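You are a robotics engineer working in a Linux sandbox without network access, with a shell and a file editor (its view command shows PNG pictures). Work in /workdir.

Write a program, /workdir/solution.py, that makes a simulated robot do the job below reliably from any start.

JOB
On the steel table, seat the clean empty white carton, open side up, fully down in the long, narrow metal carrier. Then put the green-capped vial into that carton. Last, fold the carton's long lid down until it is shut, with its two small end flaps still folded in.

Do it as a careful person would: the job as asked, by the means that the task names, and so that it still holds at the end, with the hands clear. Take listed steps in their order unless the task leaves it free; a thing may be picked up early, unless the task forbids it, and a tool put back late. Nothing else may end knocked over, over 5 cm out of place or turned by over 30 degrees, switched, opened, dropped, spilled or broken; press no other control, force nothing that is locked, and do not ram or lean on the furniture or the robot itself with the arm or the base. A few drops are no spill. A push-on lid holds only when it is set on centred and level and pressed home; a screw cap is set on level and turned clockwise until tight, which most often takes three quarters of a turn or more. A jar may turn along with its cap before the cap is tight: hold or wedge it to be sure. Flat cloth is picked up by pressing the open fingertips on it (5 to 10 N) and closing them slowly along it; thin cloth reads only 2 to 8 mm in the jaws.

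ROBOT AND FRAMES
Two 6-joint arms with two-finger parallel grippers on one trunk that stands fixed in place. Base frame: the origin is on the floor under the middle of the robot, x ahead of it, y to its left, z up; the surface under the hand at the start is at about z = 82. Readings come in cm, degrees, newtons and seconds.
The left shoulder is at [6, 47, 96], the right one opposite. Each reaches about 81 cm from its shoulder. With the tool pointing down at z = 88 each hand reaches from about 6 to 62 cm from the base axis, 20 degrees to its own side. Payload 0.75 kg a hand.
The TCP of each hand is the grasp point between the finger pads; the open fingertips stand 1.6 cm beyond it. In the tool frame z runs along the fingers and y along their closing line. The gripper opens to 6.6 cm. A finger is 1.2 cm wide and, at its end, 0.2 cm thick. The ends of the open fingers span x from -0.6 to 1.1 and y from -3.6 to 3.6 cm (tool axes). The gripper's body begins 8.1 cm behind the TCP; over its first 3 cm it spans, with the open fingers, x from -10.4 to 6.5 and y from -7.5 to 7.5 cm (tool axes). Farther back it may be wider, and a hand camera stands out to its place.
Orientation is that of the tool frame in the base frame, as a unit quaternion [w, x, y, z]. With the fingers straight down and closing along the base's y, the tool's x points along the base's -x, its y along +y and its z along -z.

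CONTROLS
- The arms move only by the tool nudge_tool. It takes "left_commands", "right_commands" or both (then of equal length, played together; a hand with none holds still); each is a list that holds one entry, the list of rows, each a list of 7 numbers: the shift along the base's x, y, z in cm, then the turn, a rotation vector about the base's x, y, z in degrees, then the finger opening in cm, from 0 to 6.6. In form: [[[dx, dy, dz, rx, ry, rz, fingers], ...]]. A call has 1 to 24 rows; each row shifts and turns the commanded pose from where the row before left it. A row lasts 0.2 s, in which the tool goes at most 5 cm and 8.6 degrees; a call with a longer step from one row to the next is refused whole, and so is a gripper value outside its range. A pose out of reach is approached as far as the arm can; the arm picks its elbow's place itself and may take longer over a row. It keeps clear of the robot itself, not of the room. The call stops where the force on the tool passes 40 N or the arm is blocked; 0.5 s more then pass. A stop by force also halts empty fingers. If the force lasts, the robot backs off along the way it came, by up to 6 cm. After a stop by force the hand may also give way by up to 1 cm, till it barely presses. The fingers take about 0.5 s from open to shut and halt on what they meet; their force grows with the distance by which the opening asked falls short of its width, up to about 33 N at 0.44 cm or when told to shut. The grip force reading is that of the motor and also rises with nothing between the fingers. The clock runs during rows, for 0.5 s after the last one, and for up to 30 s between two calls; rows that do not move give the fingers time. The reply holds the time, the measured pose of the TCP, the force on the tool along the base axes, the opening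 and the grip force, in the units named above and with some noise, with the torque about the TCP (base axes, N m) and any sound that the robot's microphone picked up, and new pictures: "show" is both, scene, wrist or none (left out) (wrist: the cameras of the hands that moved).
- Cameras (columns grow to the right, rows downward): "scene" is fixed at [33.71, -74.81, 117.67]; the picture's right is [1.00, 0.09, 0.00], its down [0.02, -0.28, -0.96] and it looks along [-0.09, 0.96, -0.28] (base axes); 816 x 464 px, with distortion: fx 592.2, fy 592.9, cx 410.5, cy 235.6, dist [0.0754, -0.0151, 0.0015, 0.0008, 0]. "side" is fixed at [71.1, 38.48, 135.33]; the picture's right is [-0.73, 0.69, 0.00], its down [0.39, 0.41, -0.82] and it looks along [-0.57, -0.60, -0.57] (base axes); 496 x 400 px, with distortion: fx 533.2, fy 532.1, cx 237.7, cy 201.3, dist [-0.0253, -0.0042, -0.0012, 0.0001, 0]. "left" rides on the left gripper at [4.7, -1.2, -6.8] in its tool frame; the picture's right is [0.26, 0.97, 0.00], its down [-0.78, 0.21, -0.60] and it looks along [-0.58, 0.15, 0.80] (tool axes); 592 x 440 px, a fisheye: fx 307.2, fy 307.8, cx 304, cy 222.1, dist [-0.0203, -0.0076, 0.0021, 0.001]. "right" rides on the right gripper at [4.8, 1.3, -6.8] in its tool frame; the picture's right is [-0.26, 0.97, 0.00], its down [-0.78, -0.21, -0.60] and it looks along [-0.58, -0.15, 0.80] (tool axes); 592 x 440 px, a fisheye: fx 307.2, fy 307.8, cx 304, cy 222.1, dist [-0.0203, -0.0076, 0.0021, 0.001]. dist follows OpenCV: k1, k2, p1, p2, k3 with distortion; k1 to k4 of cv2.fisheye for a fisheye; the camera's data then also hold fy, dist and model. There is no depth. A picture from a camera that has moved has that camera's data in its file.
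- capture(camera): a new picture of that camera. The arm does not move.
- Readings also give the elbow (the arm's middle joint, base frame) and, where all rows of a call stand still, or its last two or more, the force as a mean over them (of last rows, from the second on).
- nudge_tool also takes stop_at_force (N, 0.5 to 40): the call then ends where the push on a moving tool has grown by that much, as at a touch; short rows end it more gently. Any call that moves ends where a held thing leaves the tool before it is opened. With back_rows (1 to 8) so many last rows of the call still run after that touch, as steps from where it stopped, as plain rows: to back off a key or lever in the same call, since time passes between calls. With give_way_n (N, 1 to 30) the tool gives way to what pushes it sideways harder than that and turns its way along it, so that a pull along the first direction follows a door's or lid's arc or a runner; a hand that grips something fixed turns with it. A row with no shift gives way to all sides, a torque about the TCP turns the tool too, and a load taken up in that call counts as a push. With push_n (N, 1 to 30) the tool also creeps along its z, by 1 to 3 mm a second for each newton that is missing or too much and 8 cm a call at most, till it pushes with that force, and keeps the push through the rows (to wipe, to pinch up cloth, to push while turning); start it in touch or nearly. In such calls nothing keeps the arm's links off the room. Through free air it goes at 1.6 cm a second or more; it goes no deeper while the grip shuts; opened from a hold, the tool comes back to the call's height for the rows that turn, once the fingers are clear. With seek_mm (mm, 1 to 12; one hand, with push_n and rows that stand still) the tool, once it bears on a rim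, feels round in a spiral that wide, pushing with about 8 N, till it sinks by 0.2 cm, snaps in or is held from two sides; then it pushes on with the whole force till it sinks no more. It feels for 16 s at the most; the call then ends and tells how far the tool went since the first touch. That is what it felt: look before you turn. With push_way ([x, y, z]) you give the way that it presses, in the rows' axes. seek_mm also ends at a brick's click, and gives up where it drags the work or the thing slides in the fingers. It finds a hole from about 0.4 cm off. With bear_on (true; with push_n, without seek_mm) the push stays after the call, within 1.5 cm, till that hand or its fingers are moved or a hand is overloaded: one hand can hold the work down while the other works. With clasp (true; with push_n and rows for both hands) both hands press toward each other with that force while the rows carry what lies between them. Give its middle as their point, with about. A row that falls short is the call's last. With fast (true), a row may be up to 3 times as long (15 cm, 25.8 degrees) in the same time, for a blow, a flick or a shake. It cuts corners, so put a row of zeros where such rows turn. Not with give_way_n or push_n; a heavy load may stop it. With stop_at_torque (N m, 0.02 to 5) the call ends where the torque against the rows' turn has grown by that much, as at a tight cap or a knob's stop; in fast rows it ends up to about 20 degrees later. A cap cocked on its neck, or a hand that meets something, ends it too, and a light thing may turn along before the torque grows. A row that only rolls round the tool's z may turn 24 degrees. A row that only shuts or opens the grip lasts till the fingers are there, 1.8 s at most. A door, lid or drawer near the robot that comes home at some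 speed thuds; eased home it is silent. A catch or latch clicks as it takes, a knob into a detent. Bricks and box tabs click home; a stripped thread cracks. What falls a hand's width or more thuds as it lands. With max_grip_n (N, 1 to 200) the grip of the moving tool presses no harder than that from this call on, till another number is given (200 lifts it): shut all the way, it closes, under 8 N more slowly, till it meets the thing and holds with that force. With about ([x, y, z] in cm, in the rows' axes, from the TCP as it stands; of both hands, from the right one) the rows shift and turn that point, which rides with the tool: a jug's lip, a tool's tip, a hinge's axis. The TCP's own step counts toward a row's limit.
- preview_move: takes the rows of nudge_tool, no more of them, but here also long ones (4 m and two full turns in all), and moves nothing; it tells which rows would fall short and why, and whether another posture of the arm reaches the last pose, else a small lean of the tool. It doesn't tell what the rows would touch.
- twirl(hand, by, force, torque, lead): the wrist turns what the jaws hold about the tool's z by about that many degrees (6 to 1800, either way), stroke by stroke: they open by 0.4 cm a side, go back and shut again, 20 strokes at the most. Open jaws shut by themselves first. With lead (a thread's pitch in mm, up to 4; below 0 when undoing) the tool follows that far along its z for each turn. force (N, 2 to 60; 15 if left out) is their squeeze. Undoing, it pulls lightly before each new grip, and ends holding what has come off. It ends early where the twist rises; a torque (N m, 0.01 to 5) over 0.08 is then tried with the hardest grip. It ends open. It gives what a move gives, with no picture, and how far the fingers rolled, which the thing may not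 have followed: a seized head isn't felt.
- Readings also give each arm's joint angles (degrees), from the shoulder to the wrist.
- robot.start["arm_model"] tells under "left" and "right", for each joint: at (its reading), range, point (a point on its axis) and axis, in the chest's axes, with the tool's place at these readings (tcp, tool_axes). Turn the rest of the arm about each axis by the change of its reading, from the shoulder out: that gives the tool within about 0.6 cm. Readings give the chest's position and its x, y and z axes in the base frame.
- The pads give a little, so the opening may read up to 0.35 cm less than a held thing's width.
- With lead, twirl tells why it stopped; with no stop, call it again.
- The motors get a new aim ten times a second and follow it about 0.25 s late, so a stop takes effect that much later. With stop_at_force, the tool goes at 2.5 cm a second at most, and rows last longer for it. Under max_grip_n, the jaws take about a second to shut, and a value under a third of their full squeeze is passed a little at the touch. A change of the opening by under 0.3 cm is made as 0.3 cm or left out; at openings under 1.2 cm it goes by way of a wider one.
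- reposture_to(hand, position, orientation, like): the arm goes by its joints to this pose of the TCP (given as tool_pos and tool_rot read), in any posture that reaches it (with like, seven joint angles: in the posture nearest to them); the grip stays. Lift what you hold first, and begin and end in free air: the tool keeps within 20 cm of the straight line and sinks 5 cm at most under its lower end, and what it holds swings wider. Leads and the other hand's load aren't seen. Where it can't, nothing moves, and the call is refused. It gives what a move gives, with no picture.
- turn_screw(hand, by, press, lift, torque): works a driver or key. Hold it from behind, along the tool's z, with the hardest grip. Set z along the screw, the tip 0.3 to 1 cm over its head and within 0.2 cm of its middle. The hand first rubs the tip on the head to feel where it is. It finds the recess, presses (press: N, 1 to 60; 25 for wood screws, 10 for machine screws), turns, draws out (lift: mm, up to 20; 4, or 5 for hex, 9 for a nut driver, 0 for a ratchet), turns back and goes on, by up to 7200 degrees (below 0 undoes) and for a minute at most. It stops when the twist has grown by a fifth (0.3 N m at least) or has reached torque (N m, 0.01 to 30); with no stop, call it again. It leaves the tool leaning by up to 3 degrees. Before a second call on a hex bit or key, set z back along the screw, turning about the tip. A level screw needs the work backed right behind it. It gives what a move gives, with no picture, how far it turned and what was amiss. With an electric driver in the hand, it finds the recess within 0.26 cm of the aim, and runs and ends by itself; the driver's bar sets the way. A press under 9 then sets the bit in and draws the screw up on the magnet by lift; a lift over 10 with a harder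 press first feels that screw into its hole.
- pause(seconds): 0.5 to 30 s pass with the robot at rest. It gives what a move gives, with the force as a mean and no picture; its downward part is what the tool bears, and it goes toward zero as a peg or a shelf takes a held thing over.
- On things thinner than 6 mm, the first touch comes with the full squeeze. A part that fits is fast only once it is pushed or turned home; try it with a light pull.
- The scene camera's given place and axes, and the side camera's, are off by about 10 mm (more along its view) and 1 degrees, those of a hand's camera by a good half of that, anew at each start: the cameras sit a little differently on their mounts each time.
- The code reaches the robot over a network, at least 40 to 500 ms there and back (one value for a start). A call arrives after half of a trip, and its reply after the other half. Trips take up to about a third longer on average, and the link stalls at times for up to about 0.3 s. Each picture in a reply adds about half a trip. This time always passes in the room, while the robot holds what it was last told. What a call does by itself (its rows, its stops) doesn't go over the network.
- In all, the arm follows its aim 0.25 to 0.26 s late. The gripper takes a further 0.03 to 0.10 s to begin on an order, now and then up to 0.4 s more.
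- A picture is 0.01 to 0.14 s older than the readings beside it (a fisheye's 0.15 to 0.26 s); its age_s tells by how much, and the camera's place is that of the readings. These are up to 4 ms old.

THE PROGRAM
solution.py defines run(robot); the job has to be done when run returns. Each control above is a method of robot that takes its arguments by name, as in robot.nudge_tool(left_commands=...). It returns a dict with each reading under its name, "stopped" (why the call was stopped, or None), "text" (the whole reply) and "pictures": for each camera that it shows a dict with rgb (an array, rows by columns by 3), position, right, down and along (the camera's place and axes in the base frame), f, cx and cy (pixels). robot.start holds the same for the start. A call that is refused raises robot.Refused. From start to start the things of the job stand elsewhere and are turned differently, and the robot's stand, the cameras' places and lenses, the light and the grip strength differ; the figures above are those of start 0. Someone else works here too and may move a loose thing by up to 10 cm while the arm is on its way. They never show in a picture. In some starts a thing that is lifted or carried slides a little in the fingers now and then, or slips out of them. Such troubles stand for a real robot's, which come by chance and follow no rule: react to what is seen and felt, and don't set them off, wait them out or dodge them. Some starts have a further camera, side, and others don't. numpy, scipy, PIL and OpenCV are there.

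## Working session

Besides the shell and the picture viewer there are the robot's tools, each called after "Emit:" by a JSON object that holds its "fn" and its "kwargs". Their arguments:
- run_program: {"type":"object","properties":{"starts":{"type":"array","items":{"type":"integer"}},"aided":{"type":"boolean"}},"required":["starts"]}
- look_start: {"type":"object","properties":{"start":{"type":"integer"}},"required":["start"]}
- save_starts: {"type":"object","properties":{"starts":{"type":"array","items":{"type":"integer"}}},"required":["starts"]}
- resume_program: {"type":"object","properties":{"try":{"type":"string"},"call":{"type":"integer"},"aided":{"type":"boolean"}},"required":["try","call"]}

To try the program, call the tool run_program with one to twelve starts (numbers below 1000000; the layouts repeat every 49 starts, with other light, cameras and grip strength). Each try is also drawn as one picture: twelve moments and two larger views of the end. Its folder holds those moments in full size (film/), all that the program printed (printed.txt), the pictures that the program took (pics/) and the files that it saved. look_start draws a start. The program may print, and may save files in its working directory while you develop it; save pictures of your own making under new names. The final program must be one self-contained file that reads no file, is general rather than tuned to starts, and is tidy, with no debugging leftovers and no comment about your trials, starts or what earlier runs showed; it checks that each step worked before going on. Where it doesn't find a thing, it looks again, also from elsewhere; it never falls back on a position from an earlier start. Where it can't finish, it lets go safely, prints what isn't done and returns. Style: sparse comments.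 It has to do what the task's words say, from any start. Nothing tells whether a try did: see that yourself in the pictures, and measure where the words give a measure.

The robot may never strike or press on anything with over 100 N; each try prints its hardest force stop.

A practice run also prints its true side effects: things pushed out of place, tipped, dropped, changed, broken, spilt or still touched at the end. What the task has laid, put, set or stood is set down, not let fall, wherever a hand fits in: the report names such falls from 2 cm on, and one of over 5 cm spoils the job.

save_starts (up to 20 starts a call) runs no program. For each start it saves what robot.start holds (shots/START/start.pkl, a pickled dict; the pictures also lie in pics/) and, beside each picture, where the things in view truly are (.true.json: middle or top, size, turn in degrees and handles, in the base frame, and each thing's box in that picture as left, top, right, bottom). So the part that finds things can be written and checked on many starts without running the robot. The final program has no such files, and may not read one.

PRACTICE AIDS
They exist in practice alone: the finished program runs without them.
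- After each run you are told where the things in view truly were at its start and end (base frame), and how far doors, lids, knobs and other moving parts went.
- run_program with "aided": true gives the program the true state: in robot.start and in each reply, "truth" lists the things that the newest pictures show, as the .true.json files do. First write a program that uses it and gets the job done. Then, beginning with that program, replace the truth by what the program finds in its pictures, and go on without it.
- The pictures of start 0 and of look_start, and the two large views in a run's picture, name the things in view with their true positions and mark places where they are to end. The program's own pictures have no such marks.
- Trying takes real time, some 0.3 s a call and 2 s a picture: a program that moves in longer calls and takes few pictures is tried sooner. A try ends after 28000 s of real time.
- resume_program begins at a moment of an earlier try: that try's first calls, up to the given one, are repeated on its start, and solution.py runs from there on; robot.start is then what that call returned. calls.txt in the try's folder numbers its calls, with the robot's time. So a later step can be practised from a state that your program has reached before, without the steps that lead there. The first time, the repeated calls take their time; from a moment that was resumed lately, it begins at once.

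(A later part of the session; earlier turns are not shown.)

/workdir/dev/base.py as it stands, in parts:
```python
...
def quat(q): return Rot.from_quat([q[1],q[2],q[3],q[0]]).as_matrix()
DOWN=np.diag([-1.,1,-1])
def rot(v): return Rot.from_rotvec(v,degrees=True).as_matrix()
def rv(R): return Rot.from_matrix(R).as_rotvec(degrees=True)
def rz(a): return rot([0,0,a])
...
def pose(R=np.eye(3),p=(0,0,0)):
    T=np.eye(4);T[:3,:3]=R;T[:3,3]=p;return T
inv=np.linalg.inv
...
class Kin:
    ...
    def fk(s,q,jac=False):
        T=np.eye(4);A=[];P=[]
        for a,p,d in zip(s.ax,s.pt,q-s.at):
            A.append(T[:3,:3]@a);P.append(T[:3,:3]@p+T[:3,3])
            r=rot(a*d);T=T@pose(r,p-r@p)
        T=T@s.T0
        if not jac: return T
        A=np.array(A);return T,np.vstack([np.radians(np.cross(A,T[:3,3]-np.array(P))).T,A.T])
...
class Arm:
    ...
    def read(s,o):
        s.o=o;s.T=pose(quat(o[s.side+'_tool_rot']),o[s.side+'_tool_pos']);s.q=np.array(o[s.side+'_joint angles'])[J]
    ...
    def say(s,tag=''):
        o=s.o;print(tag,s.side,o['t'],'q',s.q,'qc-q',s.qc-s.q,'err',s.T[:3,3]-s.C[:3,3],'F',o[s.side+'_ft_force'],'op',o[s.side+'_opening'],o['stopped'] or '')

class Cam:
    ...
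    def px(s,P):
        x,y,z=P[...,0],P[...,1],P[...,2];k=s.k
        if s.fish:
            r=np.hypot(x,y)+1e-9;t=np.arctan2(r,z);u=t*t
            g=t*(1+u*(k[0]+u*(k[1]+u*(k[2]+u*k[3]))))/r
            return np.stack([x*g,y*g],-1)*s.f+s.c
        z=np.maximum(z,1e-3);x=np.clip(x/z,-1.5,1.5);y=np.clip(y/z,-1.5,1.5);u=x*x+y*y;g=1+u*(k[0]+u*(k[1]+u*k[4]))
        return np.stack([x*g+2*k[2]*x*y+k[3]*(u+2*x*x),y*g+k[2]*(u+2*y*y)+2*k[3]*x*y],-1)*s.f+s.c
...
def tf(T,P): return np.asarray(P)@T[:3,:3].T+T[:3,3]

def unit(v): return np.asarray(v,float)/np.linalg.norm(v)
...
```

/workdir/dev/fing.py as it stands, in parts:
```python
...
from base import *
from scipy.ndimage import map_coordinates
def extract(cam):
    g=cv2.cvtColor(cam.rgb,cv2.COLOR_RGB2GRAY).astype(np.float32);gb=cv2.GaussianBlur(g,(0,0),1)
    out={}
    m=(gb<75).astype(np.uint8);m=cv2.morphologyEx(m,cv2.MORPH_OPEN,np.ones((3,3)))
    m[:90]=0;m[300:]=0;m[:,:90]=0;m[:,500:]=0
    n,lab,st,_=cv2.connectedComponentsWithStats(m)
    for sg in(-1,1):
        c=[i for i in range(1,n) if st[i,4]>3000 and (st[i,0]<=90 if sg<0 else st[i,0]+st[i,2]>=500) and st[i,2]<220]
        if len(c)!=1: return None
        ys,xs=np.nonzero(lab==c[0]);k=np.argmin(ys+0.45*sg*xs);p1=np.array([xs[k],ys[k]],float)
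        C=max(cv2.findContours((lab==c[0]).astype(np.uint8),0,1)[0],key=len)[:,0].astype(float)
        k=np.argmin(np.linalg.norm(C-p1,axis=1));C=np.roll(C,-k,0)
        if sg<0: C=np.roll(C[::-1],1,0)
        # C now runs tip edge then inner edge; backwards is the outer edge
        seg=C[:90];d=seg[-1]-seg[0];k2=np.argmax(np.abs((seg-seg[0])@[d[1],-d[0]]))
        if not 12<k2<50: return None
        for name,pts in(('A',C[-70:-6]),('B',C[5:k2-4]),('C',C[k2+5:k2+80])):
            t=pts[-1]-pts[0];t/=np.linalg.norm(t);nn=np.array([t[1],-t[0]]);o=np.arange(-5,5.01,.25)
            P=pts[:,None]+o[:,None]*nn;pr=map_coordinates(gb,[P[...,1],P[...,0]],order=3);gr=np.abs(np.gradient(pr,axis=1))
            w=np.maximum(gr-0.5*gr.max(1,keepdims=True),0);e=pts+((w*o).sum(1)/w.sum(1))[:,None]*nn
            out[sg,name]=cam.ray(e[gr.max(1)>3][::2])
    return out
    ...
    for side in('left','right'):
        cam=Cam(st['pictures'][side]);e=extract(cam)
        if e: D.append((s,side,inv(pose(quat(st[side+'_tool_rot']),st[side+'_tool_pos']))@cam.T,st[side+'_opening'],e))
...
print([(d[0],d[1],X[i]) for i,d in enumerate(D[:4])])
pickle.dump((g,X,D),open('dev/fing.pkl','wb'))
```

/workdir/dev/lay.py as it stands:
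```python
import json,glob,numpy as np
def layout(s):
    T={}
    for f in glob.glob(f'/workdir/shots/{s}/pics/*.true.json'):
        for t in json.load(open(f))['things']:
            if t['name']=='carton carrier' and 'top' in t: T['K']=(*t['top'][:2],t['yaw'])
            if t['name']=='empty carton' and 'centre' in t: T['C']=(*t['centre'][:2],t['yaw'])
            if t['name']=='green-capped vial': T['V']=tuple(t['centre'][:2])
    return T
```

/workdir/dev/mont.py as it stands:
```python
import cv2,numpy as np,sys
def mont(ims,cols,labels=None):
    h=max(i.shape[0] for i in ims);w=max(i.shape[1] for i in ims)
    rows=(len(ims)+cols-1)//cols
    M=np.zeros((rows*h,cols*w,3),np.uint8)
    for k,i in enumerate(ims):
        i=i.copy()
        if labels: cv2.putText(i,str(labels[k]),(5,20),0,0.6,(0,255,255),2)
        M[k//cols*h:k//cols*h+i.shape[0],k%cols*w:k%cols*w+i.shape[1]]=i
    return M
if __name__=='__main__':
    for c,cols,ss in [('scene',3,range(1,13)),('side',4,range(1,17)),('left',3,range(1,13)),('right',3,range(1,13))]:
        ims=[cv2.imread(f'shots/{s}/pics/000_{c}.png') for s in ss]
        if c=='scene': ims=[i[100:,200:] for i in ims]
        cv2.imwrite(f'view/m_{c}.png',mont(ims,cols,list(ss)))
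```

```bash
cd /workdir; cat > dev/a2.py <<'E'
import sys,glob; sys.path.insert(0,'dev')
from base import *
from scipy.optimize import least_squares
rows=[]
for f in sorted(glob.glob('runs/007_*/log.pkl')):
    st,L=pickle.load(open(f,'rb'))
    for s in('left','right'):
        k=Kin(st,s);Q=[];C=[];Jm=[]
        for o in L:
            if o['side']!=s: continue
            if o['stopped']: break
            Q.append(np.array(o[s+'_joint angles'])[J]);C.append(k.fk(o['qc']))
        Q=np.array(Q);dq=np.diff(Q,axis=0,prepend=Q[:1]);Ts=[k.fk(q,True) for q in Q]
        def err(x):
            E=[]
            for (T,Jm),c in zip(Ts,C):
                R=c[:3,:3]@rot(x[:3]);E.append(np.linalg.solve(Jm,np.r_[c[:3,3]+x[3:6]-T[:3,3],rv(R@T[:3,:3].T)]))
            return np.array(E)
        m=(np.abs(dq)>0.5)&(np.abs(dq)<4)
        def res(x): return np.r_[((err(x)-np.sign(dq)*x[6:12]-x[12:18])*m/[.1,.2,.3,.2,.3,.2]).ravel(),x[12:18]/[.05,1,1,.1,.5,.05]]
        x=least_squares(res,np.zeros(18),loss='soft_l1').x
        T0=pose(quat(st[s+'_tool_rot']),st[s+'_tool_pos'])
        e=err(x);r=(e-np.sign(dq)*x[6:12]-x[12:18])
        print(f[9:17],s[0],'R0',rv(T0[:3,:3]@rot(x[:3])@DOWN.T),'dp',x[3:6],'half',x[6:12],'mid',x[12:18],'rms',np.sqrt((r*r*m).sum(0)/m.sum(0)))
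        for i in range(len(Q)):
            T=Ts[i][0];w=tf(T@inv(k.T0),k.pt[4]);u=unit((w-k.pt[1])[:2])
            rows.append((f[9:17]+s[0],dq[i],e[i],np.array([np.linalg.norm((w-k.pt[1])[:2]),30.59*np.sin(np.radians(Q[i][1])),(T[:2,3]-w[:2])@u,T[:2,0]@u]),Q[i]))
pickle.dump(rows,open('dev/fr.pkl','wb'))
dq=np.array([r[1] for r in rows]);e=np.array([r[2] for r in rows]);F=np.array([r[3] for r in rows])
for j in range(6):
    for sg in(-1,1):
        m=(dq[:,j]*sg>0.5)&(np.abs(dq[:,j])<4);A=np.c_[np.ones(m.sum()),F[m]-[50,15,0,0]];c=np.linalg.lstsq(A,e[m,j],rcond=None)[0]
        print(j,sg,m.sum(),np.round(c,3).tolist(),round(e[m,j].std(),2),round((e[m,j]-A@c).std(),2))
E
python3 dev/a2.py 2>&1 | grep -v -i warn
```

```text
start1/l l R0 [-0.05 -0.3  -0.04] dp [-0.08  0.09  0.92] half [0.16 1.12 0.7  0.15 0.35 0.28] mid [-0.01 -1.57 -0.47 -0.01  0.29  0.  ] rms [0.08 0.17 0.26 0.14 0.27 0.13]
start1/l r R0 [ 0.64 -0.4   0.31] dp [-0.05 -0.07  0.92] half [0.12 1.18 0.63 0.16 0.28 0.22] mid [ 0.04 -1.23 -0.52  0.04 -0.03 -0.  ] rms [0.08 0.25 0.44 0.13 0.3  0.17]
start13/ l R0 [-0.13 -0.28 -0.03] dp [0.02 0.05 0.17] half [0.16 0.99 0.56 0.2  0.33 0.19] mid [-0.   -0.73  0.36 -0.02 -1.07  0.  ] rms [0.1  0.48 0.48 0.16 0.32 0.18]
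start13/ r R0 [ 0.41 -0.43 -0.07] dp [-0.06  0.01  1.2 ] half [0.12 1.09 0.49 0.16 0.29 0.22] mid [ 0.   -1.43 -0.55  0.01  0.21 -0.  ] rms [0.09 0.28 0.39 0.13 0.23 0.15]
start16/ l R0 [-0.61 -0.34 -0.02] dp [-0.19  0.13  1.13] half [0.14 1.3  0.72 0.14 0.29 0.2 ] mid [ 0.01 -1.79 -0.61  0.02  0.62  0.  ] rms [0.08 0.39 0.29 0.18 0.32 0.16]
start16/ r R0 [ 0.64 -0.31  0.33] dp [-0.11 -0.06  1.51] half [0.13 1.07 0.53 0.15 0.29 0.22] mid [-0.01 -1.6  -0.89 -0.03  0.75 -0.  ] rms [0.11 0.42 0.31 0.15 0.28 0.15]
start2/l l R0 [-0.29 -0.32 -0.11] dp [-0.17  0.21  1.32] half [0.14 1.2  0.58 0.13 0.3  0.22] mid [ 0.03 -1.75 -0.94 -0.03  0.88 -0.  ] rms [0.09 0.19 0.23 0.16 0.17 0.19]
start2/l r R0 [ 0.59 -0.34  0.07] dp [-0.   -0.    0.83] half [0.16 1.1  0.62 0.18 0.35 0.11] mid [ 0.01 -0.98 -0.65 -0.01 -0.07  0.  ] rms [0.07 0.32 0.29 0.11 0.24 0.15]
start24/ l R0 [-0.3  -0.25  0.2 ] dp [0.01 0.08 0.56] half [0.15 0.88 0.56 0.06 0.26 0.16] mid [-0.01 -0.92  0.31  0.01 -0.71 -0.  ] rms [0.07 0.52 0.38 0.12 0.24 0.13]
start24/ r R0 [ 0.24 -0.21 -5.4 ] dp [-0.27 -0.28  1.17] half [0.21 1.04 0.64 0.18 0.36 0.28] mid [-0.03 -1.26 -0.92  0.01  0.62  0.  ] rms [0.08 0.22 0.23 0.13 0.18 0.12]
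start42/ l R0 [-0.39 -0.39  0.22] dp [-0.01  0.11  0.62] half [0.15 1.19 0.61 0.18 0.3  0.23] mid [ 0.03 -1.49 -0.75  0.02  0.52  0.  ] rms [0.12 0.28 0.42 0.15 0.31 0.12]
start42/ r R0 [ 0.64 -0.2   0.28] dp [ 0.01 -0.03  1.69] half [0.19 1.05 0.56 0.2  0.36 0.25] mid [ 0.04 -1.54 -1.05 -0.    0.99 -0.  ] rms [0.14 0.52 0.45 0.18 0.31 0.23]
0 -1 184 [-0.121, 0.011, -0.008, -0.0, 0.026] 0.1 0.1
0 1 182 [0.165, 0.015, -0.016, 0.003, -0.004] 0.1 0.1
1 -1 118 [-2.626, -0.145, 0.098, -0.043, 0.126] 0.54 0.39
1 1 133 [-0.36, -0.066, 0.045, -0.018, 0.067] 0.36 0.33
2 -1 155 [-1.203, 0.079, -0.092, -0.002, -0.065] 0.55 0.53
2 1 158 [-0.096, -0.232, 0.229, -0.024, 0.038] 0.61 0.59
3 -1 213 [-0.149, -0.008, 0.01, -0.004, 0.011] 0.15 0.15
3 1 211 [0.159, 0.024, -0.025, 0.008, 0.017] 0.15 0.15
4 -1 158 [-0.006, 0.014, -0.005, 0.003, -0.034] 0.68 0.67
4 1 160 [0.698, 0.075, -0.066, 0.004, 0.03] 0.63 0.63
5 -1 146 [-0.219, -0.005, 0.006, -0.0, 0.013] 0.18 0.18
5 1 148 [0.258, 0.001, -0.003, -0.01, 0.0] 0.16 0.15
```

```bash
cd /workdir; cat > dev/fing2.py <<'E'
import sys,glob; sys.path.insert(0,'dev')
from base import *
from scipy.ndimage import map_coordinates
from scipy.optimize import least_squares
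from scipy.sparse import lil_matrix
exec(open('dev/fing.py').read().split('D=[]')[0].split('map_coordinates\n',1)[1].replace('st[i,2]<220','st[i,2]<300'))
D=[]
for f in sorted(glob.glob('runs/007_*/log.pkl')):
    st,L=pickle.load(open(f,'rb'))
    for side in('left','right'):
        E=[]
        for o in L:
            if o['side']==side and o.get('tag')=='fing':
                cam=Cam(o['pictures'][side]);e=extract(cam)
                if e: E.append((o[side+'_opening'],e))
                M=inv(pose(quat(o[side+'_tool_rot']),o[side+'_tool_pos']))@cam.T
        if E: D.append((f,side,M,E))
print([len(d[3]) for d in D])
g0,X0,D0=pickle.load(open('dev/fing.pkl','rb'))
D+=[(d[0],d[1],d[2],[(d[3],d[4])]) for d,x in zip(D0,X0) if np.abs(x).max()<3.3 and d[0] not in(1,2,13,16,24,42)]
def lines(g,sg,op):
    y=op/2
    P=lambda x,d,z:np.array([x,sg*(y+d),z])
    return {'A':(P(g[0],g[1],1.6),P(g[2],g[3],-0.4)),'B':(P(.6,g[4],1.6),P(-.6,g[5],g[10])),'C':(P(g[6],g[7],1.6),P(g[8],g[9],-1.4))}
def res1(g,x,d):
    T=d[2]@pose(rot(x[:3]),x[3:]);Ti=inv(T);r=[]
    for op,e in d[3]:
      for (sg,nm),R in e.items():
        a,b=tf(Ti,np.array(lines(g,sg,op)[nm]));n=np.cross(a,b);n/=np.linalg.norm(n);r.append(R@n*307/np.sqrt(max(len(R),1)/3)/0.3)
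    return np.r_[np.concatenate(r),x[:3]/0.5,x[3:]/[.4,.4,.8]]
g=np.array([.7,.2,1.3,.6,0,0,-.2,0,-.8,0,1.6]);X=np.zeros((len(D),6));G=len(g)
for it in range(4):
    for i,d in enumerate(D): X[i]=least_squares(lambda x:res1(g,x,d),X[i],loss='soft_l1').x
    n=[len(res1(g,X[i],d)) for i,d in enumerate(D)];S=lil_matrix((sum(n),G+6*len(D)));S[:,:G]=1;k=0
    for i,m in enumerate(n): S[k:k+m,G+6*i:G+6+6*i]=1;k+=m
    f=lambda v:np.concatenate([res1(v[:G],v[G+6*i:G+6+6*i],d) for i,d in enumerate(D)])
    from scipy.optimize._numdiff import approx_derivative
    v=np.r_[g,X.ravel()]
    for _ in range(4):
        r=f(v);Jm=approx_derivative(f,v,sparsity=S,method='2-point').toarray();w=1/(1+r*r);w[np.concatenate([np.arange(-6,0)+c for c in np.cumsum(n)])]=1
        H=Jm.T@(Jm*w[:,None]);v-=np.linalg.solve(H+1e-3*np.eye(len(v)),Jm.T@(w*r))
    g=v[:G];X=v[G:].reshape(-1,6)
print(g,np.sqrt(np.diag(inv(H)))[:G],X.mean(0),X.std(0))
e=np.array([np.sqrt(np.mean(res1(g,X[i],d)[:-6]**2)) for i,d in enumerate(D)]);print(np.sort(e)[::8],e[:12])
for sd in('left','right'): print(sd,X[[d[1]==sd for d in D]].mean(0),np.abs(X[[d[1]==sd for d in D]]).max(0))
print(X[:12])
pickle.dump((g,X,D),open('dev/fing2.pkl','wb'))
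E
time python3 dev/fing2.py
```

```text
[3, 2, 2, 3, 2, 1, 2, 3, 2, 3, 3, 2]
[ 0.76  0.2   1.16  1.05  0.   -0.01 -0.2  -0.01 -1.29  0.29  1.58] [0.06 0.02 0.05 0.01 0.   0.01 0.05 0.   0.05 0.   0.02] [-0.    0.09 -0.    0.04 -0.01  0.05] [0.3  0.26 0.33 0.3  0.33 0.73]
[0.09 0.1  0.12 0.13 0.15 0.2  0.27 0.39 1.11 8.52] [0.52 0.23 0.4  0.4  0.33 0.55 0.15 0.19 0.21 0.14 0.49 0.42]
left [ 0.03  0.17 -0.06  0.04  0.06 -0.06] [0.66 0.85 1.08 0.8  0.86 2.22]
right [-0.03  0.02  0.04  0.04 -0.07  0.14] [0.58 0.45 0.78 0.64 0.83 1.06]
[[ 0.56  0.53  0.52  0.11 -0.21 -2.22]
 [-0.47  0.25  0.55 -0.15 -0.02  1.02]
 [-0.03 -0.08  0.02 -0.58  0.23 -0.21]
 [-0.03  0.32 -0.12 -0.45  0.42 -0.3 ]
 [ 0.1   0.22  0.11  0.28 -0.15 -0.36]
 [-0.51 -0.05 -0.07 -0.36 -0.44  0.56]
 [ 0.05  0.38  0.18  0.2  -0.64  1.52]
 [ 0.08 -0.22  0.03  0.07  0.83 -0.15]
 [ 0.43  0.38 -0.32 -0.48 -0.05 -0.84]
 [-0.11 -0.24 -0.25  0.21  0.37 -1.06]
 [ 0.45 -0.14  0.24 -0.04 -0.1  -0.79]
 [ 0.28  0.1   0.77  0.1  -0.51 -0.  ]]
real	0m13.705s
user	0m15.865s
sys	0m0.424s
```

```bash
cd /workdir; cat > dev/vis.py <<'E'
from base import *

class Model:
    """Straight edges to match in pictures, and the rectangles that may hide them."""
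    def __init__(s,edges,faces=(),gap=0.3):
        s.edges=np.array(edges,float);P=[];D=[];I=[]
        for i,(a,b) in enumerate(s.edges):
            n=max(2,round(np.linalg.norm(b-a)/gap))
            P+=[a+(b-a)*(k+.5)/n for k in range(n)];D+=[unit(b-a)]*n;I+=[i]*n
        s.P,s.D,s.I=np.array(P),np.array(D),np.array(I)
        s.faces=np.array(faces,float).reshape(-1,3,3)
        k=np.arange(len(P));s.near=((s.I[:,None]==s.I)*np.exp(-.5*((k[:,None]-k)/1.5)**2)).astype(np.float32)
    def hides(s,eye,P):
        if not len(s.faces): return np.zeros(len(P),bool)
        o,u,v=s.faces.transpose(1,0,2);n=np.cross(u,v);d=P-eye
        t=((o-eye)*n).sum(1)/(d@n.T+1e-12);h=eye+t[...,None]*d[:,None]-o
        a=(h*u).sum(2)/(u*u).sum(1);b=(h*v).sum(2)/(v*v).sum(1)
        off=np.abs(((P[:,None]-o)*n).sum(2))/np.linalg.norm(n,axis=1)
        return ((t>0)&(t<1)&(off>.03)&(np.abs(a-.5)<.5)&(np.abs(b-.5)<.5)).any(1)

def block(x0,x1,y0,y1,z0,z1,foot=True):
    c=[(x0,y0),(x1,y0),(x1,y1),(x0,y1)];E=[];F=[[(x0,y0,z1),(x1-x0,0,0),(0,y1-y0,0)]]
    for a,b in zip(c,c[1:]+c[:1]):
        E.append([(*a,z1),(*b,z1)])
        if z1-z0>.6: E.append([(*a,z0),(*a,z1)])
        if foot: E.append([(*a,z0),(*b,z0)])
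        F.append([(*a,z0),(b[0]-a[0],b[1]-a[1],0),(0,0,z1-z0)])
    return E,F

CG=dict(w=1.9,l=5.9,h=4.1,lw=3.8,ll=5.9,hz=4.15,hx=1.88,fl=2.5,fw=1.75,ang=130.3)
def carton(g=CG,**k):
    g={**g,**k};w,l,h=g['w'],g['l'],g['h'];E,F=block(-w,w,-l,l,0,h);F=F[1:]
    p=np.array([g['hx'],0,g['hz']]);a=np.radians(g['ang']);d=np.array([-np.cos(a),0,np.sin(a)])*g['lw'];y=np.array([0,g['ll'],0])
    E+=[[p+d-y,p+d+y],[p-y,p+d-y],[p+y,p+d+y]];F.append([p-y,2*y,d])
    for sg in(-1,1):
        E.append([(-1.0,sg*(l-g['fl']),h),(1.6,sg*(l-g['fl']),h)]);F.append([(-g['fw'],sg*l,h),(2*g['fw'],0,0),(0,-sg*g['fl'],0)])
    return Model(E,F)
KG=dict(pw=2.3,pa=10.2,pb=10.2,pz=.4,ww=2.3,wa=6.1,wb=6.1,ta=.5,tb=.4,ha=3.6,hb=3.6,bw=2.15,ba=9.8,bz=2.2,dw=2.15,db=9.8,dz=1.4,wv=2.3)
def carrier(g=KG,**k):
    g={**g,**k};E=[];F=[];z=g['pz']
    for b in((-g['pw'],g['pw'],-g['pa'],g['pb'],0,z),(-g['ww'],g['ww'],-g['wa']-g['ta'],-g['wa'],z,g['ha']),(-g['wv'],g['wv'],g['wb'],g['wb']+g['tb'],z,g['hb']),
             (-g['bw'],g['bw'],-g['ba'],-g['wa']-g['ta'],z,g['bz']),(-g['dw'],g['dw'],g['wb']+g['tb'],g['db'],z,g['dz'])):
        e,f=block(*b);E+=e;F+=f
    return Model(E,F)

def finger_lines(op):
    out=[]
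    for sg in(-1,1):
        P=lambda x,d,z:(x,sg*(op/2+d),z)
        out+=[[P(.8,.29,1.4),P(1.2,1.135,-.6)],[P(.65,0,1.6),P(-.1,0,1.59)],[P(-.27,.01,1.4),P(-1.47,.34,-1.9)]]
    return out

class View(Cam):
    def __init__(s,pic,tool=None,mount=None,op=None):
        super().__init__(pic);s.tool=tool;s.op=op
        if mount is not None: s.T=tool@mount
        f=cv2.GaussianBlur(s.rgb.astype(np.float32),(0,0),.7)
        g=f.mean(2);s.img=np.dstack([g,(f[...,0]-f[...,2])*.5,(f[...,1]-g)*.7])
        s.free=np.ones((s.h,s.w),np.uint8)
        if s.fish:
            v,u=np.mgrid[:s.h,:s.w];s.free[np.hypot(u-s.c[0],v-s.c[1])>308]=0
        if mount is not None:
            for sg in(-1,1):
                ring=[(.76,.2,1.6),(.76,0,1.6),(-.2,0,1.6),(-2.4,.55,-4.5),(-2.4,.55,-9),(2,4,-9),(2.2,3.2,-4.5),(2,2.6,-3.2),(1.4,1.6,-1.7)]
                ring=np.array(ring+ring[:1]);ring[:,1]=sg*(ring[:,1]+op/2)
                pts=np.concatenate([np.linspace(a,b,8) for a,b in zip(ring,ring[1:])])
                cv2.fillPoly(s.free,[s.px(tf(inv(mount),pts)).round().astype(np.int32)],0)
        s.free[[0,-1]]=0;s.free[:,[0,-1]]=0
        s.room=cv2.distanceTransform(s.free,cv2.DIST_L2,3)
    def at(s,img,uv):
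        uv=np.asarray(uv,np.float32);sh=uv.shape[:-1];uv=uv.reshape(-1,sh[-1],2)
        return cv2.remap(img,uv,None,cv2.INTER_LINEAR).reshape(sh+img.shape[2:])

def project(v,M,T):
    C=inv(v.T)@T;P=tf(C,M.P);uv=v.px(P);t=v.px(P+.02*M.D@C[:3,:3].T)-uv;ln=np.linalg.norm(t,axis=1)+1e-9
    return P,uv,np.stack([t[:,1],-t[:,0]],1)/ln[:,None],ln/.02
def visible(v,M,T,uv,others=()):
    ok=(v.at(v.room,uv)>3)&~M.hides(tf(inv(T),v.T[:3,3]),M.P)
    for N,U in others: ok&=~N.hides(tf(inv(U),v.T[:3,3]),tf(inv(U)@T,M.P))
    return ok
STEP=.5
def strength(v,M,uv,n,ok,R):
    o=np.arange(-R-1,R+1.01,STEP);P=uv[:,None]+o[:,None]*n[:,None];pr=v.at(v.img,P)
    g=(pr[:,4:]-pr[:,:-4])/2*(v.at(v.room,P[:,2:-2])>2.5)[...,None]
    W=M.near*ok;W=W/(W.sum(1,keepdims=True)+1e-9)
    g=np.linalg.norm((W.astype(np.float32)@g.reshape(len(g),-1)).reshape(g.shape),axis=2)
    return o[2:-2],g
def fit(v,M,T,prior,radii=(10,6,3,2),others=(),detail=False):
    """prior: (pose, 6x6 information) for twists about the model's origin."""
    for R in radii:
        P,uv,n,ln=project(v,M,T);ok=visible(v,M,T,uv,others)
        if ok.sum()<12: return T,0,np.zeros((6,6))
        o,g=strength(v,M,uv,n,ok,R)
        peak=np.zeros_like(g);m=(g[:,1:-1]>=g[:,:-2])&(g[:,1:-1]>g[:,2:]);peak[:,1:-1]=m*(g*g/(g*g+2.5**2))[:,1:-1]
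        pos=np.tile(o,(len(g),1));pos[:,1:-1]+=STEP*m*.5*(g[:,:-2]-g[:,2:])/np.minimum(g[:,:-2]-2*g[:,1:-1]+g[:,2:],-1e-6)
        C=inv(v.T)@T;gr=np.stack([((v.px(P+.01*e)-uv)*n).sum(1)/.01 for e in C[:3,:3].T],1)
        A=np.c_[np.radians(np.cross(M.P,gr)),gr];x=np.zeros(6)
        e0=np.r_[rv(T[:3,:3].T@prior[0][:3,:3]),T[:3,:3].T@(prior[0][:3,3]-T[:3,3])]
        base=ok*np.minimum(1,ln*.3/5)
        for s in np.geomspace(R*.5,max(R*.2,.7),6):
            w=peak*np.exp(-.5*((pos-(A@x)[:,None])/s)**2);tot=w.sum(1);tgt=(w*pos).sum(1)/(tot+1e-9);wt=base*tot/(tot+.15)/(s*s*4)
            H=A.T@(A*wt[:,None]);x=np.linalg.solve(H+prior[1],A.T@(wt*tgt)+prior[1]@e0)
        T=T@pose(rot(x[:3]),x[3:])
    hit=(peak*np.exp(-.5*((pos-(A@x)[:,None])/1.)**2)).max(1)
    if detail: return T,hit,base,uv+n*tgt[:,None],n,wt
    return T,(hit*base).sum()/(base.sum()+5),H
def draw(v,items,z=2,box=None):
    im=cv2.resize(v.rgb[...,::-1],None,fx=z,fy=z,interpolation=cv2.INTER_CUBIC);allp=[]
    for M,T in items:
        P,uv,n,ln=project(v,M,T);ok=visible(v,M,T,uv);allp+=list(uv[ok])
        for p in uv[ok]: cv2.circle(im,tuple(int(c) for c in ((p+.5)*z-.5)*8),int(8*max(1,z/3)),(0,0,255),-1,cv2.LINE_AA,3)
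    if box and allp:
        c=(np.min(allp,0)+np.max(allp,0))/2*z;im=cv2.getRectSubPix(im,box,tuple(map(float,c)))
    return im
E
cat > dev/data.py <<'E'
import sys,glob; sys.path.insert(0,'/workdir/dev')
from vis import *
from mont import mont
from lay import layout
g,X,D=pickle.load(open('/workdir/dev/fing2.pkl','rb'))
MOUNT={(d[0],d[1]):d[2]@pose(rot(x[:3]),x[3:]) for d,x in zip(D,X)}
def views():
    for f in sorted(glob.glob('runs/007_*/log.pkl')):
        st,L=pickle.load(open(f,'rb'));s=int(f.split('start')[1].split('/')[0]);lay=layout(s)
        for o in L:
            if 'tag' in o:
                sd=o['side'];v=View(o['pictures'][sd],pose(quat(o[sd+'_tool_rot']),o[sd+'_tool_pos']),MOUNT[f,sd],o[sd+'_opening'])
                v.s=s;v.side=sd;v.tag=o['tag'];v.q=np.array(o[sd+'_joint angles'])[J];v.kin=Kin(st,sd);v.qc=o['qc']
                v.true={k:pose(rz(lay[k][2]),[*lay[k][:2],82]) for k in 'CK'};v.vial=lay['V']
                yield v
E
cat > dev/t1.py <<'E'
from data import *
V=[v for v in views()]
C,K=carton(),carrier();ims=[]
for v in V[::9][:12]:
    im=draw(v,[(C,v.true['C']),(K,v.true['K'])],1)
    cs,_=cv2.findContours(1-v.free,1,1);cv2.drawContours(im,cs,-1,(0,255,0),1);ims.append(im)
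cv2.imwrite('view/a.png',mont(ims[:9],3,[(v.s,v.side) for v in V[::9][:9]]));print(len(V))
E
python3 dev/t1.py
```

```text
144
```

View /workdir/view/a.png

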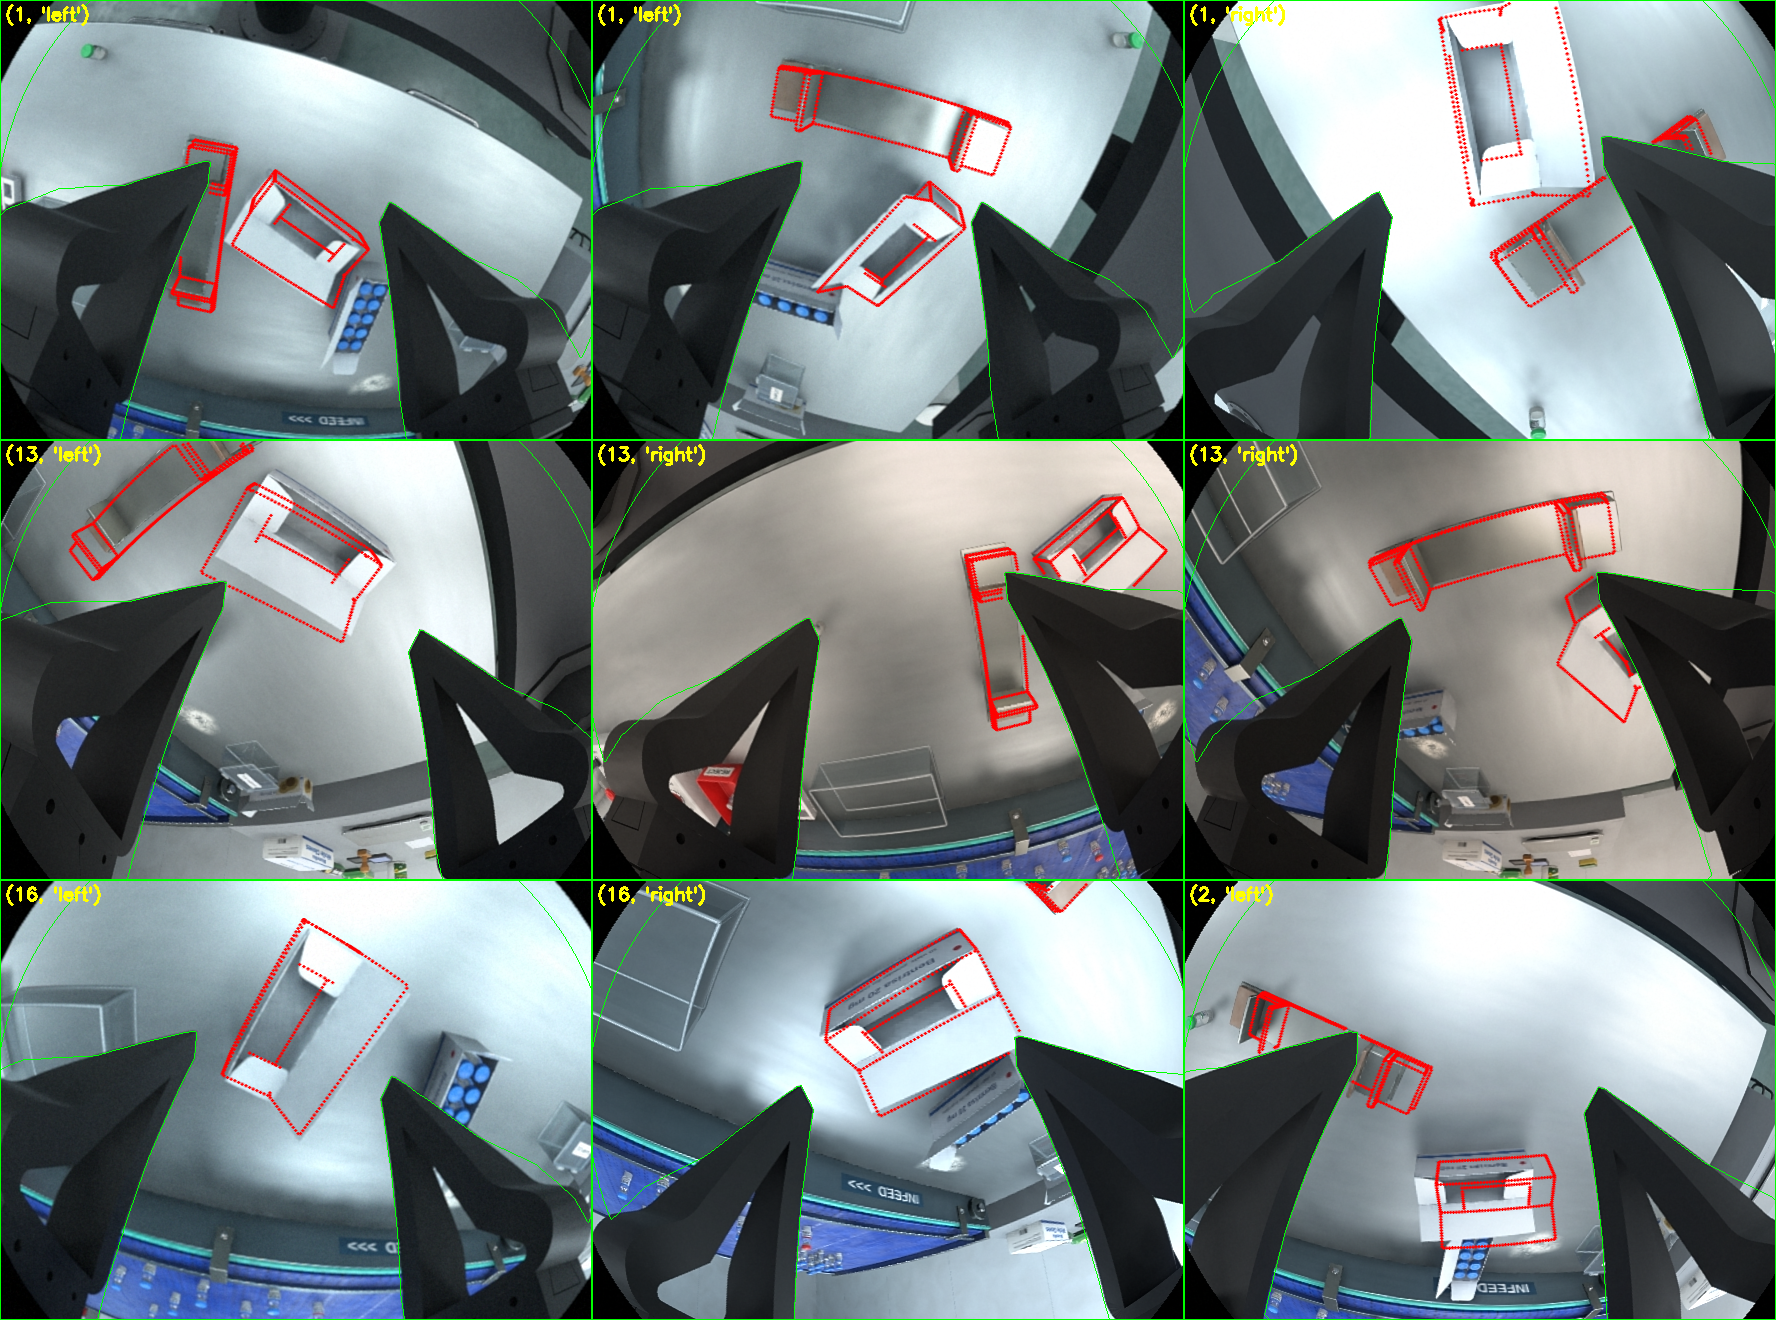

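```bash
cd /workdir; cat >> dev/vis.py <<'E'

BINS=12
def edge_maps(v):
    if not hasattr(v,'maps'):
        y,x=np.mgrid[-8:9,-8:9];maps=[];inside=(v.room>4)
        for a in np.arange(BINS)*np.pi/BINS:
            n=x*np.cos(a)+y*np.sin(a);t=y*np.cos(a)-x*np.sin(a)
            k=n*np.exp(-n*n/2-t*t/24);k/=(k*n).sum()
            g=cv2.filter2D(v.img,-1,k.astype(np.float32));g=np.einsum('ijk,ijk->ij',g,g)*inside
            maps.append(g)
        maps=np.array(maps);maps*=maps>=.5*maps.max(0);maps=maps/(maps+2.0**2)
        maps=np.array([cv2.GaussianBlur(cv2.dilate(m,np.ones((3,3))),(0,0),1.2) for m in maps])
        busy=cv2.GaussianBlur(maps.mean(0),(0,0),8)
        v.maps=(maps-busy)*inside
    return v.maps
def search(v,M,T,half,turns,others=(),keep=3):
    """Slides the model over the table round T; returns the best (score, pose)."""
    maps=edge_maps(v);step=np.linalg.norm(T[:3,3]-v.T[:3,3])/v.f[0]*3.5
    a=np.arange(-round(half/step),round(half/step)+1)*step;G=np.stack(np.meshgrid(a,a),-1).reshape(-1,2).astype(np.float32);out=[]
    for t in turns:
        U=pose(rz(t)@T[:3,:3],T[:3,3]);P,uv,n,ln=project(v,M,U);ok=visible(v,M,U,uv,others)
        if ok.sum()<10: continue
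        P,uv,n=P[ok],uv[ok],n[ok];w=np.minimum(1,ln[ok]/(3.5/step)).astype(np.float32)
        Jx,Jy=[(v.px(P+e)-v.px(P-e)).astype(np.float32)/2 for e in v.T[:2,:3]]
        uv=uv.astype(np.float32)+.5
        u=np.clip(uv[:,:1]+Jx[:,:1]*G[:,0]+Jy[:,:1]*G[:,1],0,v.w-1).astype(np.int32)
        r=np.clip(uv[:,1:]+Jx[:,1:]*G[:,0]+Jy[:,1:]*G[:,1],0,v.h-1).astype(np.int32)
        b=np.round(np.arctan2(n[:,1],n[:,0])/np.pi*BINS).astype(np.int32)%BINS
        sc=w@maps.ravel()[(b[:,None]*v.h+r)*v.w+u]/(w.sum()+len(M.P)*.1)
        k=sc.argmax();U[:2,3]+=G[k];out.append((float(sc[k]),U))
    return sorted(out,key=lambda c:-c[0])[:keep]
def info(T,rot_sd,pos_sd):
    R=np.kron(np.eye(2),T[:3,:3]);return R.T@np.diag(1/np.r_[rot_sd,pos_sd]**2)@R
E
sed -i "s/E,F=block(-w,w,-l,l,0,h);F=F\[1:\]/E,F=block(-w,w,-l,l,0,h);F=F[1:];E[3]=[(g['hx']-.03,-l,g['hz']),(g['hx']-.03,l,g['hz'])]/" dev/vis.py
cat > dev/t2.py <<'E'
from data import *
import time
V=[v for v in views()]
Ms={'C':carton(),'K':carrier()};Mc={k:Model(m.edges,m.faces,.7) for k,m in Ms.items()}
out=[];t0=time.time()
for v in V:
    v.fit={}
    for k in 'CK':
        o='K' if k=='C' else 'C';T=v.true[k];oth=[(Ms[o],v.true[o])]
        P,uv,n,ln=project(v,Ms[k],T)
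        if ((v.at(v.room,uv)>3).mean()<.75) or np.linalg.norm(P.mean(0))>30: continue
        c=search(v,Mc[k],T,2.5,range(-6,7,3),oth,2)
        r=[fit(v,Ms[k],U,(U,info(U,[3,3,5],[1,1,1])),(6,4,3,2),oth) for _,U in c]
        if not r: continue
        U,sc,H=max(r,key=lambda a:a[1]);v.fit[k]=(U,sc);out.append((v,k,U,sc,c[0][0]))
    v.__dict__.pop('maps',0)
print(time.time()-t0,len(out))
for k in 'CK': print(k,np.sort([o[3] for o in out if o[1]==k])[::5],np.sort([o[4] for o in out if o[1]==k])[::5])
pickle.dump([v.fit for v in V],open('dev/fits.pkl','wb'))
for k in 'CK':
    S=sorted([o for o in out if o[1]==k],key=lambda o:np.linalg.norm(o[2][:3,3]-o[0].T[:3,3]))[:30:5]
    cv2.imwrite(f'view/{k}.png',mont([draw(o[0],[(Ms[k],o[2])],2.5,(640,640)) for o in S],3,[(o[0].s,o[0].side,round(o[3],2)) for o in S]))
E
python3 dev/t2.py
```

```text
45.571208000183105 133
C [0.51 0.6  0.62 0.64 0.65 0.66 0.67 0.69 0.69 0.69 0.7  0.73 0.74 0.75] [0.15 0.3  0.34 0.35 0.35 0.36 0.37 0.37 0.38 0.38 0.39 0.4  0.42 0.43]
K [0.53 0.64 0.65 0.67 0.68 0.69 0.7  0.71 0.71 0.72 0.74 0.75 0.78] [0.27 0.33 0.35 0.36 0.36 0.38 0.39 0.4  0.4  0.41 0.42 0.43 0.45]
```

View /workdir/view/K.png

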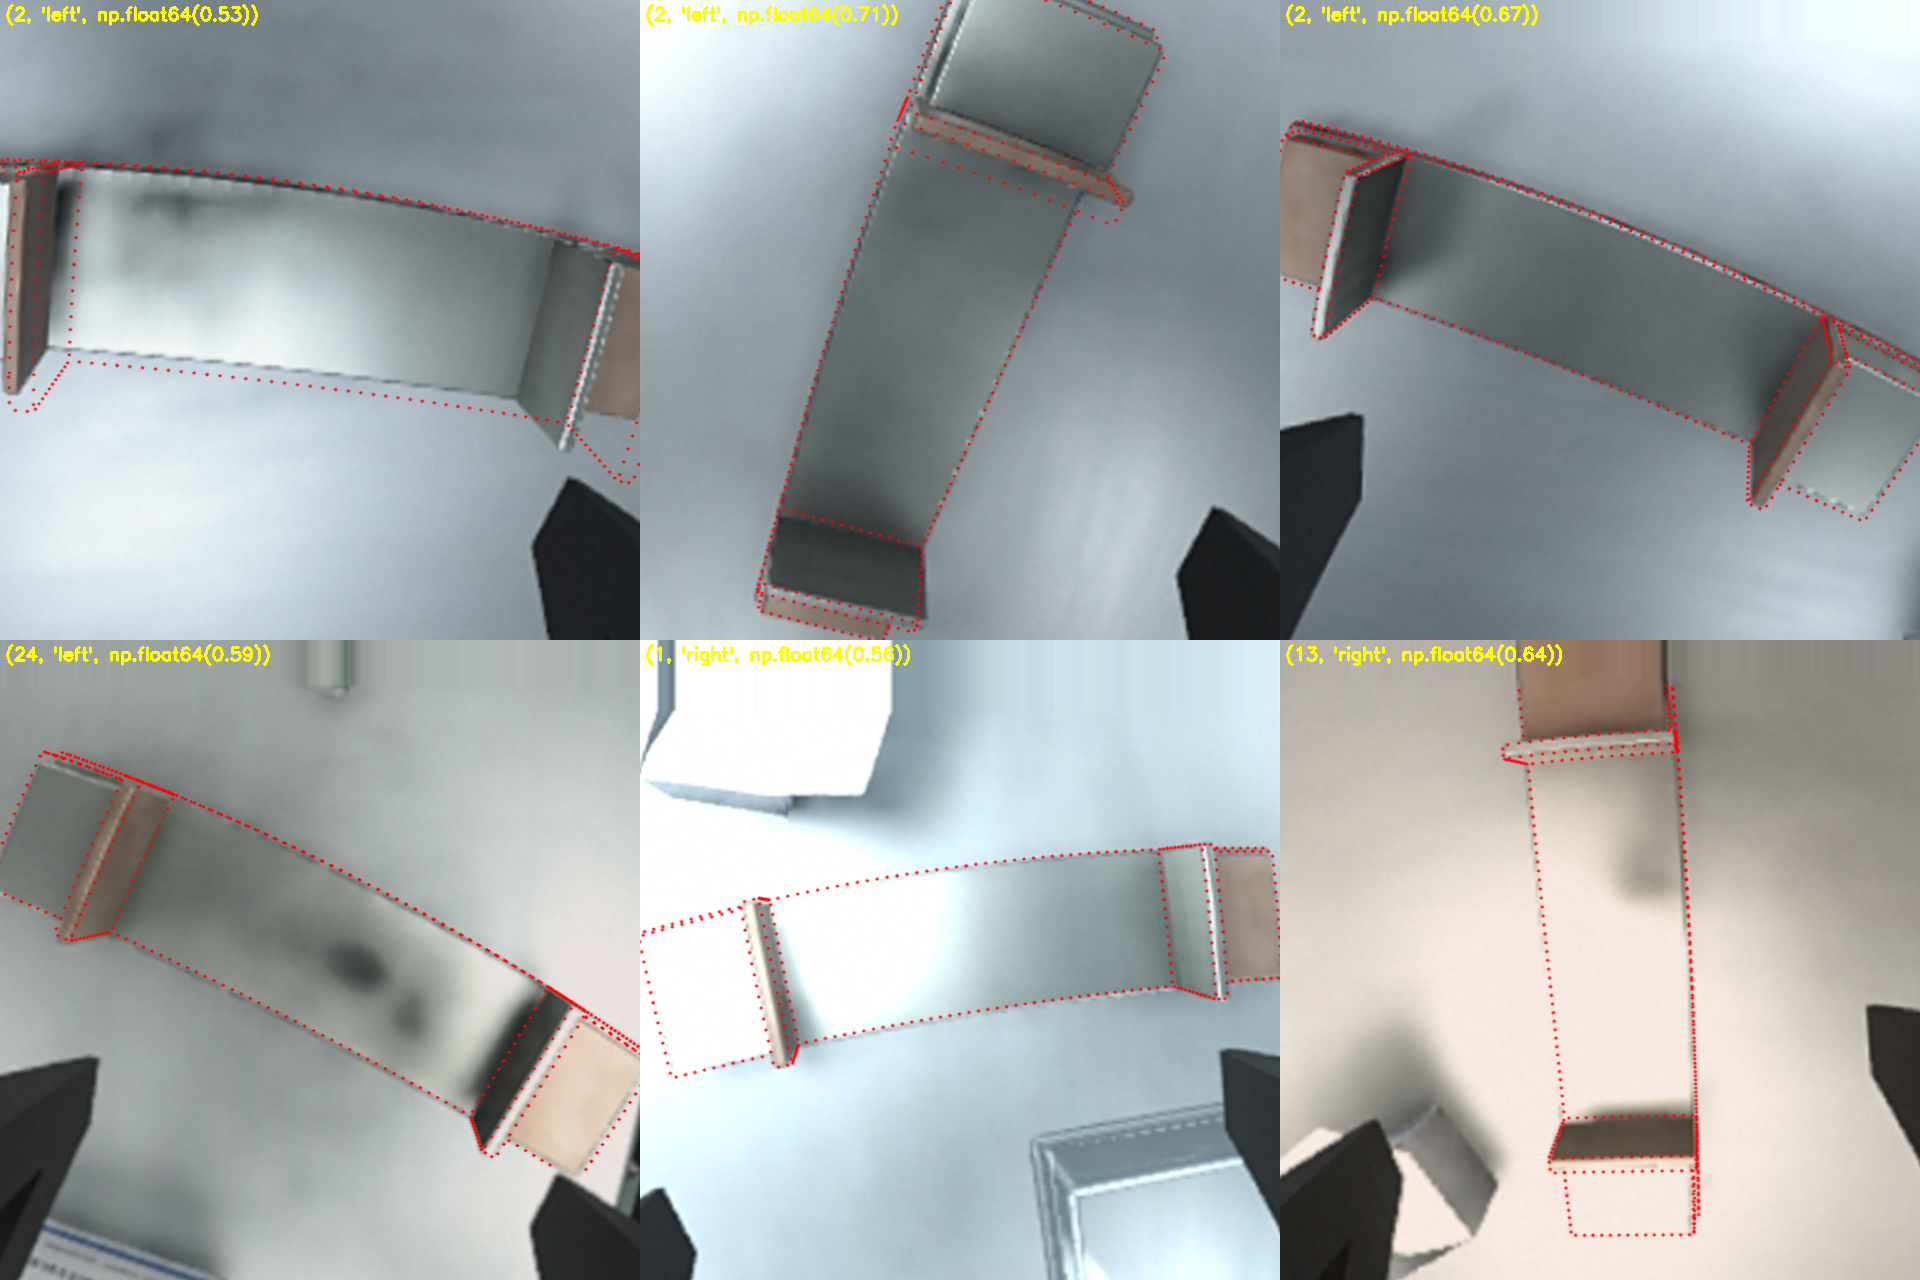

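```bash
cd /workdir; cat > dev/t3.py <<'E'
from data import *
V=[v for v in views()];F=pickle.load(open('dev/fits.pkl','rb'))
for v,f in zip(V,F): v.fit=f
for k,mk,g,free in(('K',carrier,KG,'pw pa pb pz ww wv ta tb ha hb bw ba bz dw db dz'.split()),('C',carton,CG,'w h lw ll hz hx fl ang'.split())):
    g=dict(g);o='K' if k=='C' else 'C';oth=lambda v:[({'C':carton(),'K':carrier()}[o],v.true[o])]
    S=[v for v in V if k in v.fit and v.fit[k][1]>.6];O={id(v):oth(v) for v in S}
    for it,rad in enumerate([(5,4),(4,3),(4,3),(3,),(3,),(3,2),(2,),(2,)]):
        M=mk(g);a,b=M.edges[M.I,0],M.edges[M.I,1];fr=np.linalg.norm(M.P-a,axis=1)/np.linalg.norm(b-a,axis=1);dP=[]
        for nme in free:
            e=mk(g,**{nme:g[nme]+1e-3}).edges;dP.append((e[M.I,0]*(1-fr[:,None])+e[M.I,1]*fr[:,None]-M.P)/1e-3)
        dP=np.array(dP);H=np.eye(len(free))*10;r=np.zeros(len(free));sc=[]
        for v in S:
            T=v.fit[k][0];pri=(T,info(T,[3,3,5],[1,1,1]))
            T,hit,base,tgt,n,wt=fit(v,M,T,pri,rad,O[id(v)],True);v.fit[k]=(T,(hit*base).sum()/(base.sum()+5));sc.append(v.fit[k][1])
            C=inv(v.T)@T;P=tf(C,M.P);uv=v.px(P);gr=np.stack([((v.px(P+.01*e)-uv)*n).sum(1)/.01 for e in C[:3,:3].T],1)
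            A=np.c_[np.radians(np.cross(M.P,gr)),gr];B=np.einsum('kpi,pi->pk',dP,gr);e=((tgt-uv)*n).sum(1)
            AA=A.T@(A*wt[:,None])+pri[1];AB=A.T@(B*wt[:,None]);Z=np.linalg.solve(AA,AB)
            H+=B.T@(B*wt[:,None])-AB.T@Z;r+=B.T@(wt*e)-Z.T@(A.T@(wt*e))
        d=np.linalg.solve(H,r)*1.5
        for nme,x in zip(free,d): g[nme]+=x
    print(k,{a:round(float(b),2) for a,b in g.items()},np.mean(sc))
    S.sort(key=lambda v:np.linalg.norm(v.fit[k][0][:3,3]-v.T[:3,3]))
    cv2.imwrite(f'view/{k}.png',mont([draw(v,[(M,v.fit[k][0])],2.3,(600,560)) for v in S[1:31:5]],3))
pickle.dump([v.fit for v in V],open('dev/fits2.pkl','wb'))
E
time python3 dev/t3.py
```

```text
K {'pw': 2.33, 'pa': 10.09, 'pb': 10.01, 'pz': 0.31, 'ww': 2.3, 'wa': 6.1, 'wb': 6.1, 'ta': 0.34, 'tb': 0.28, 'ha': 3.45, 'hb': 3.43, 'bw': 2.05, 'ba': 9.64, 'bz': 2.1, 'dw': 2.12, 'db': 9.69, 'dz': 1.09, 'wv': 2.31} 0.7632844084961564
C {'w': 1.85, 'l': 5.9, 'h': 4.03, 'lw': 3.85, 'll': 5.91, 'hz': 4.11, 'hx': 1.77, 'fl': 2.6, 'fw': 1.75, 'ang': 129.95} 0.7333288586501842
real	0m13.796s
user	0m20.975s
sys	0m1.175s
```

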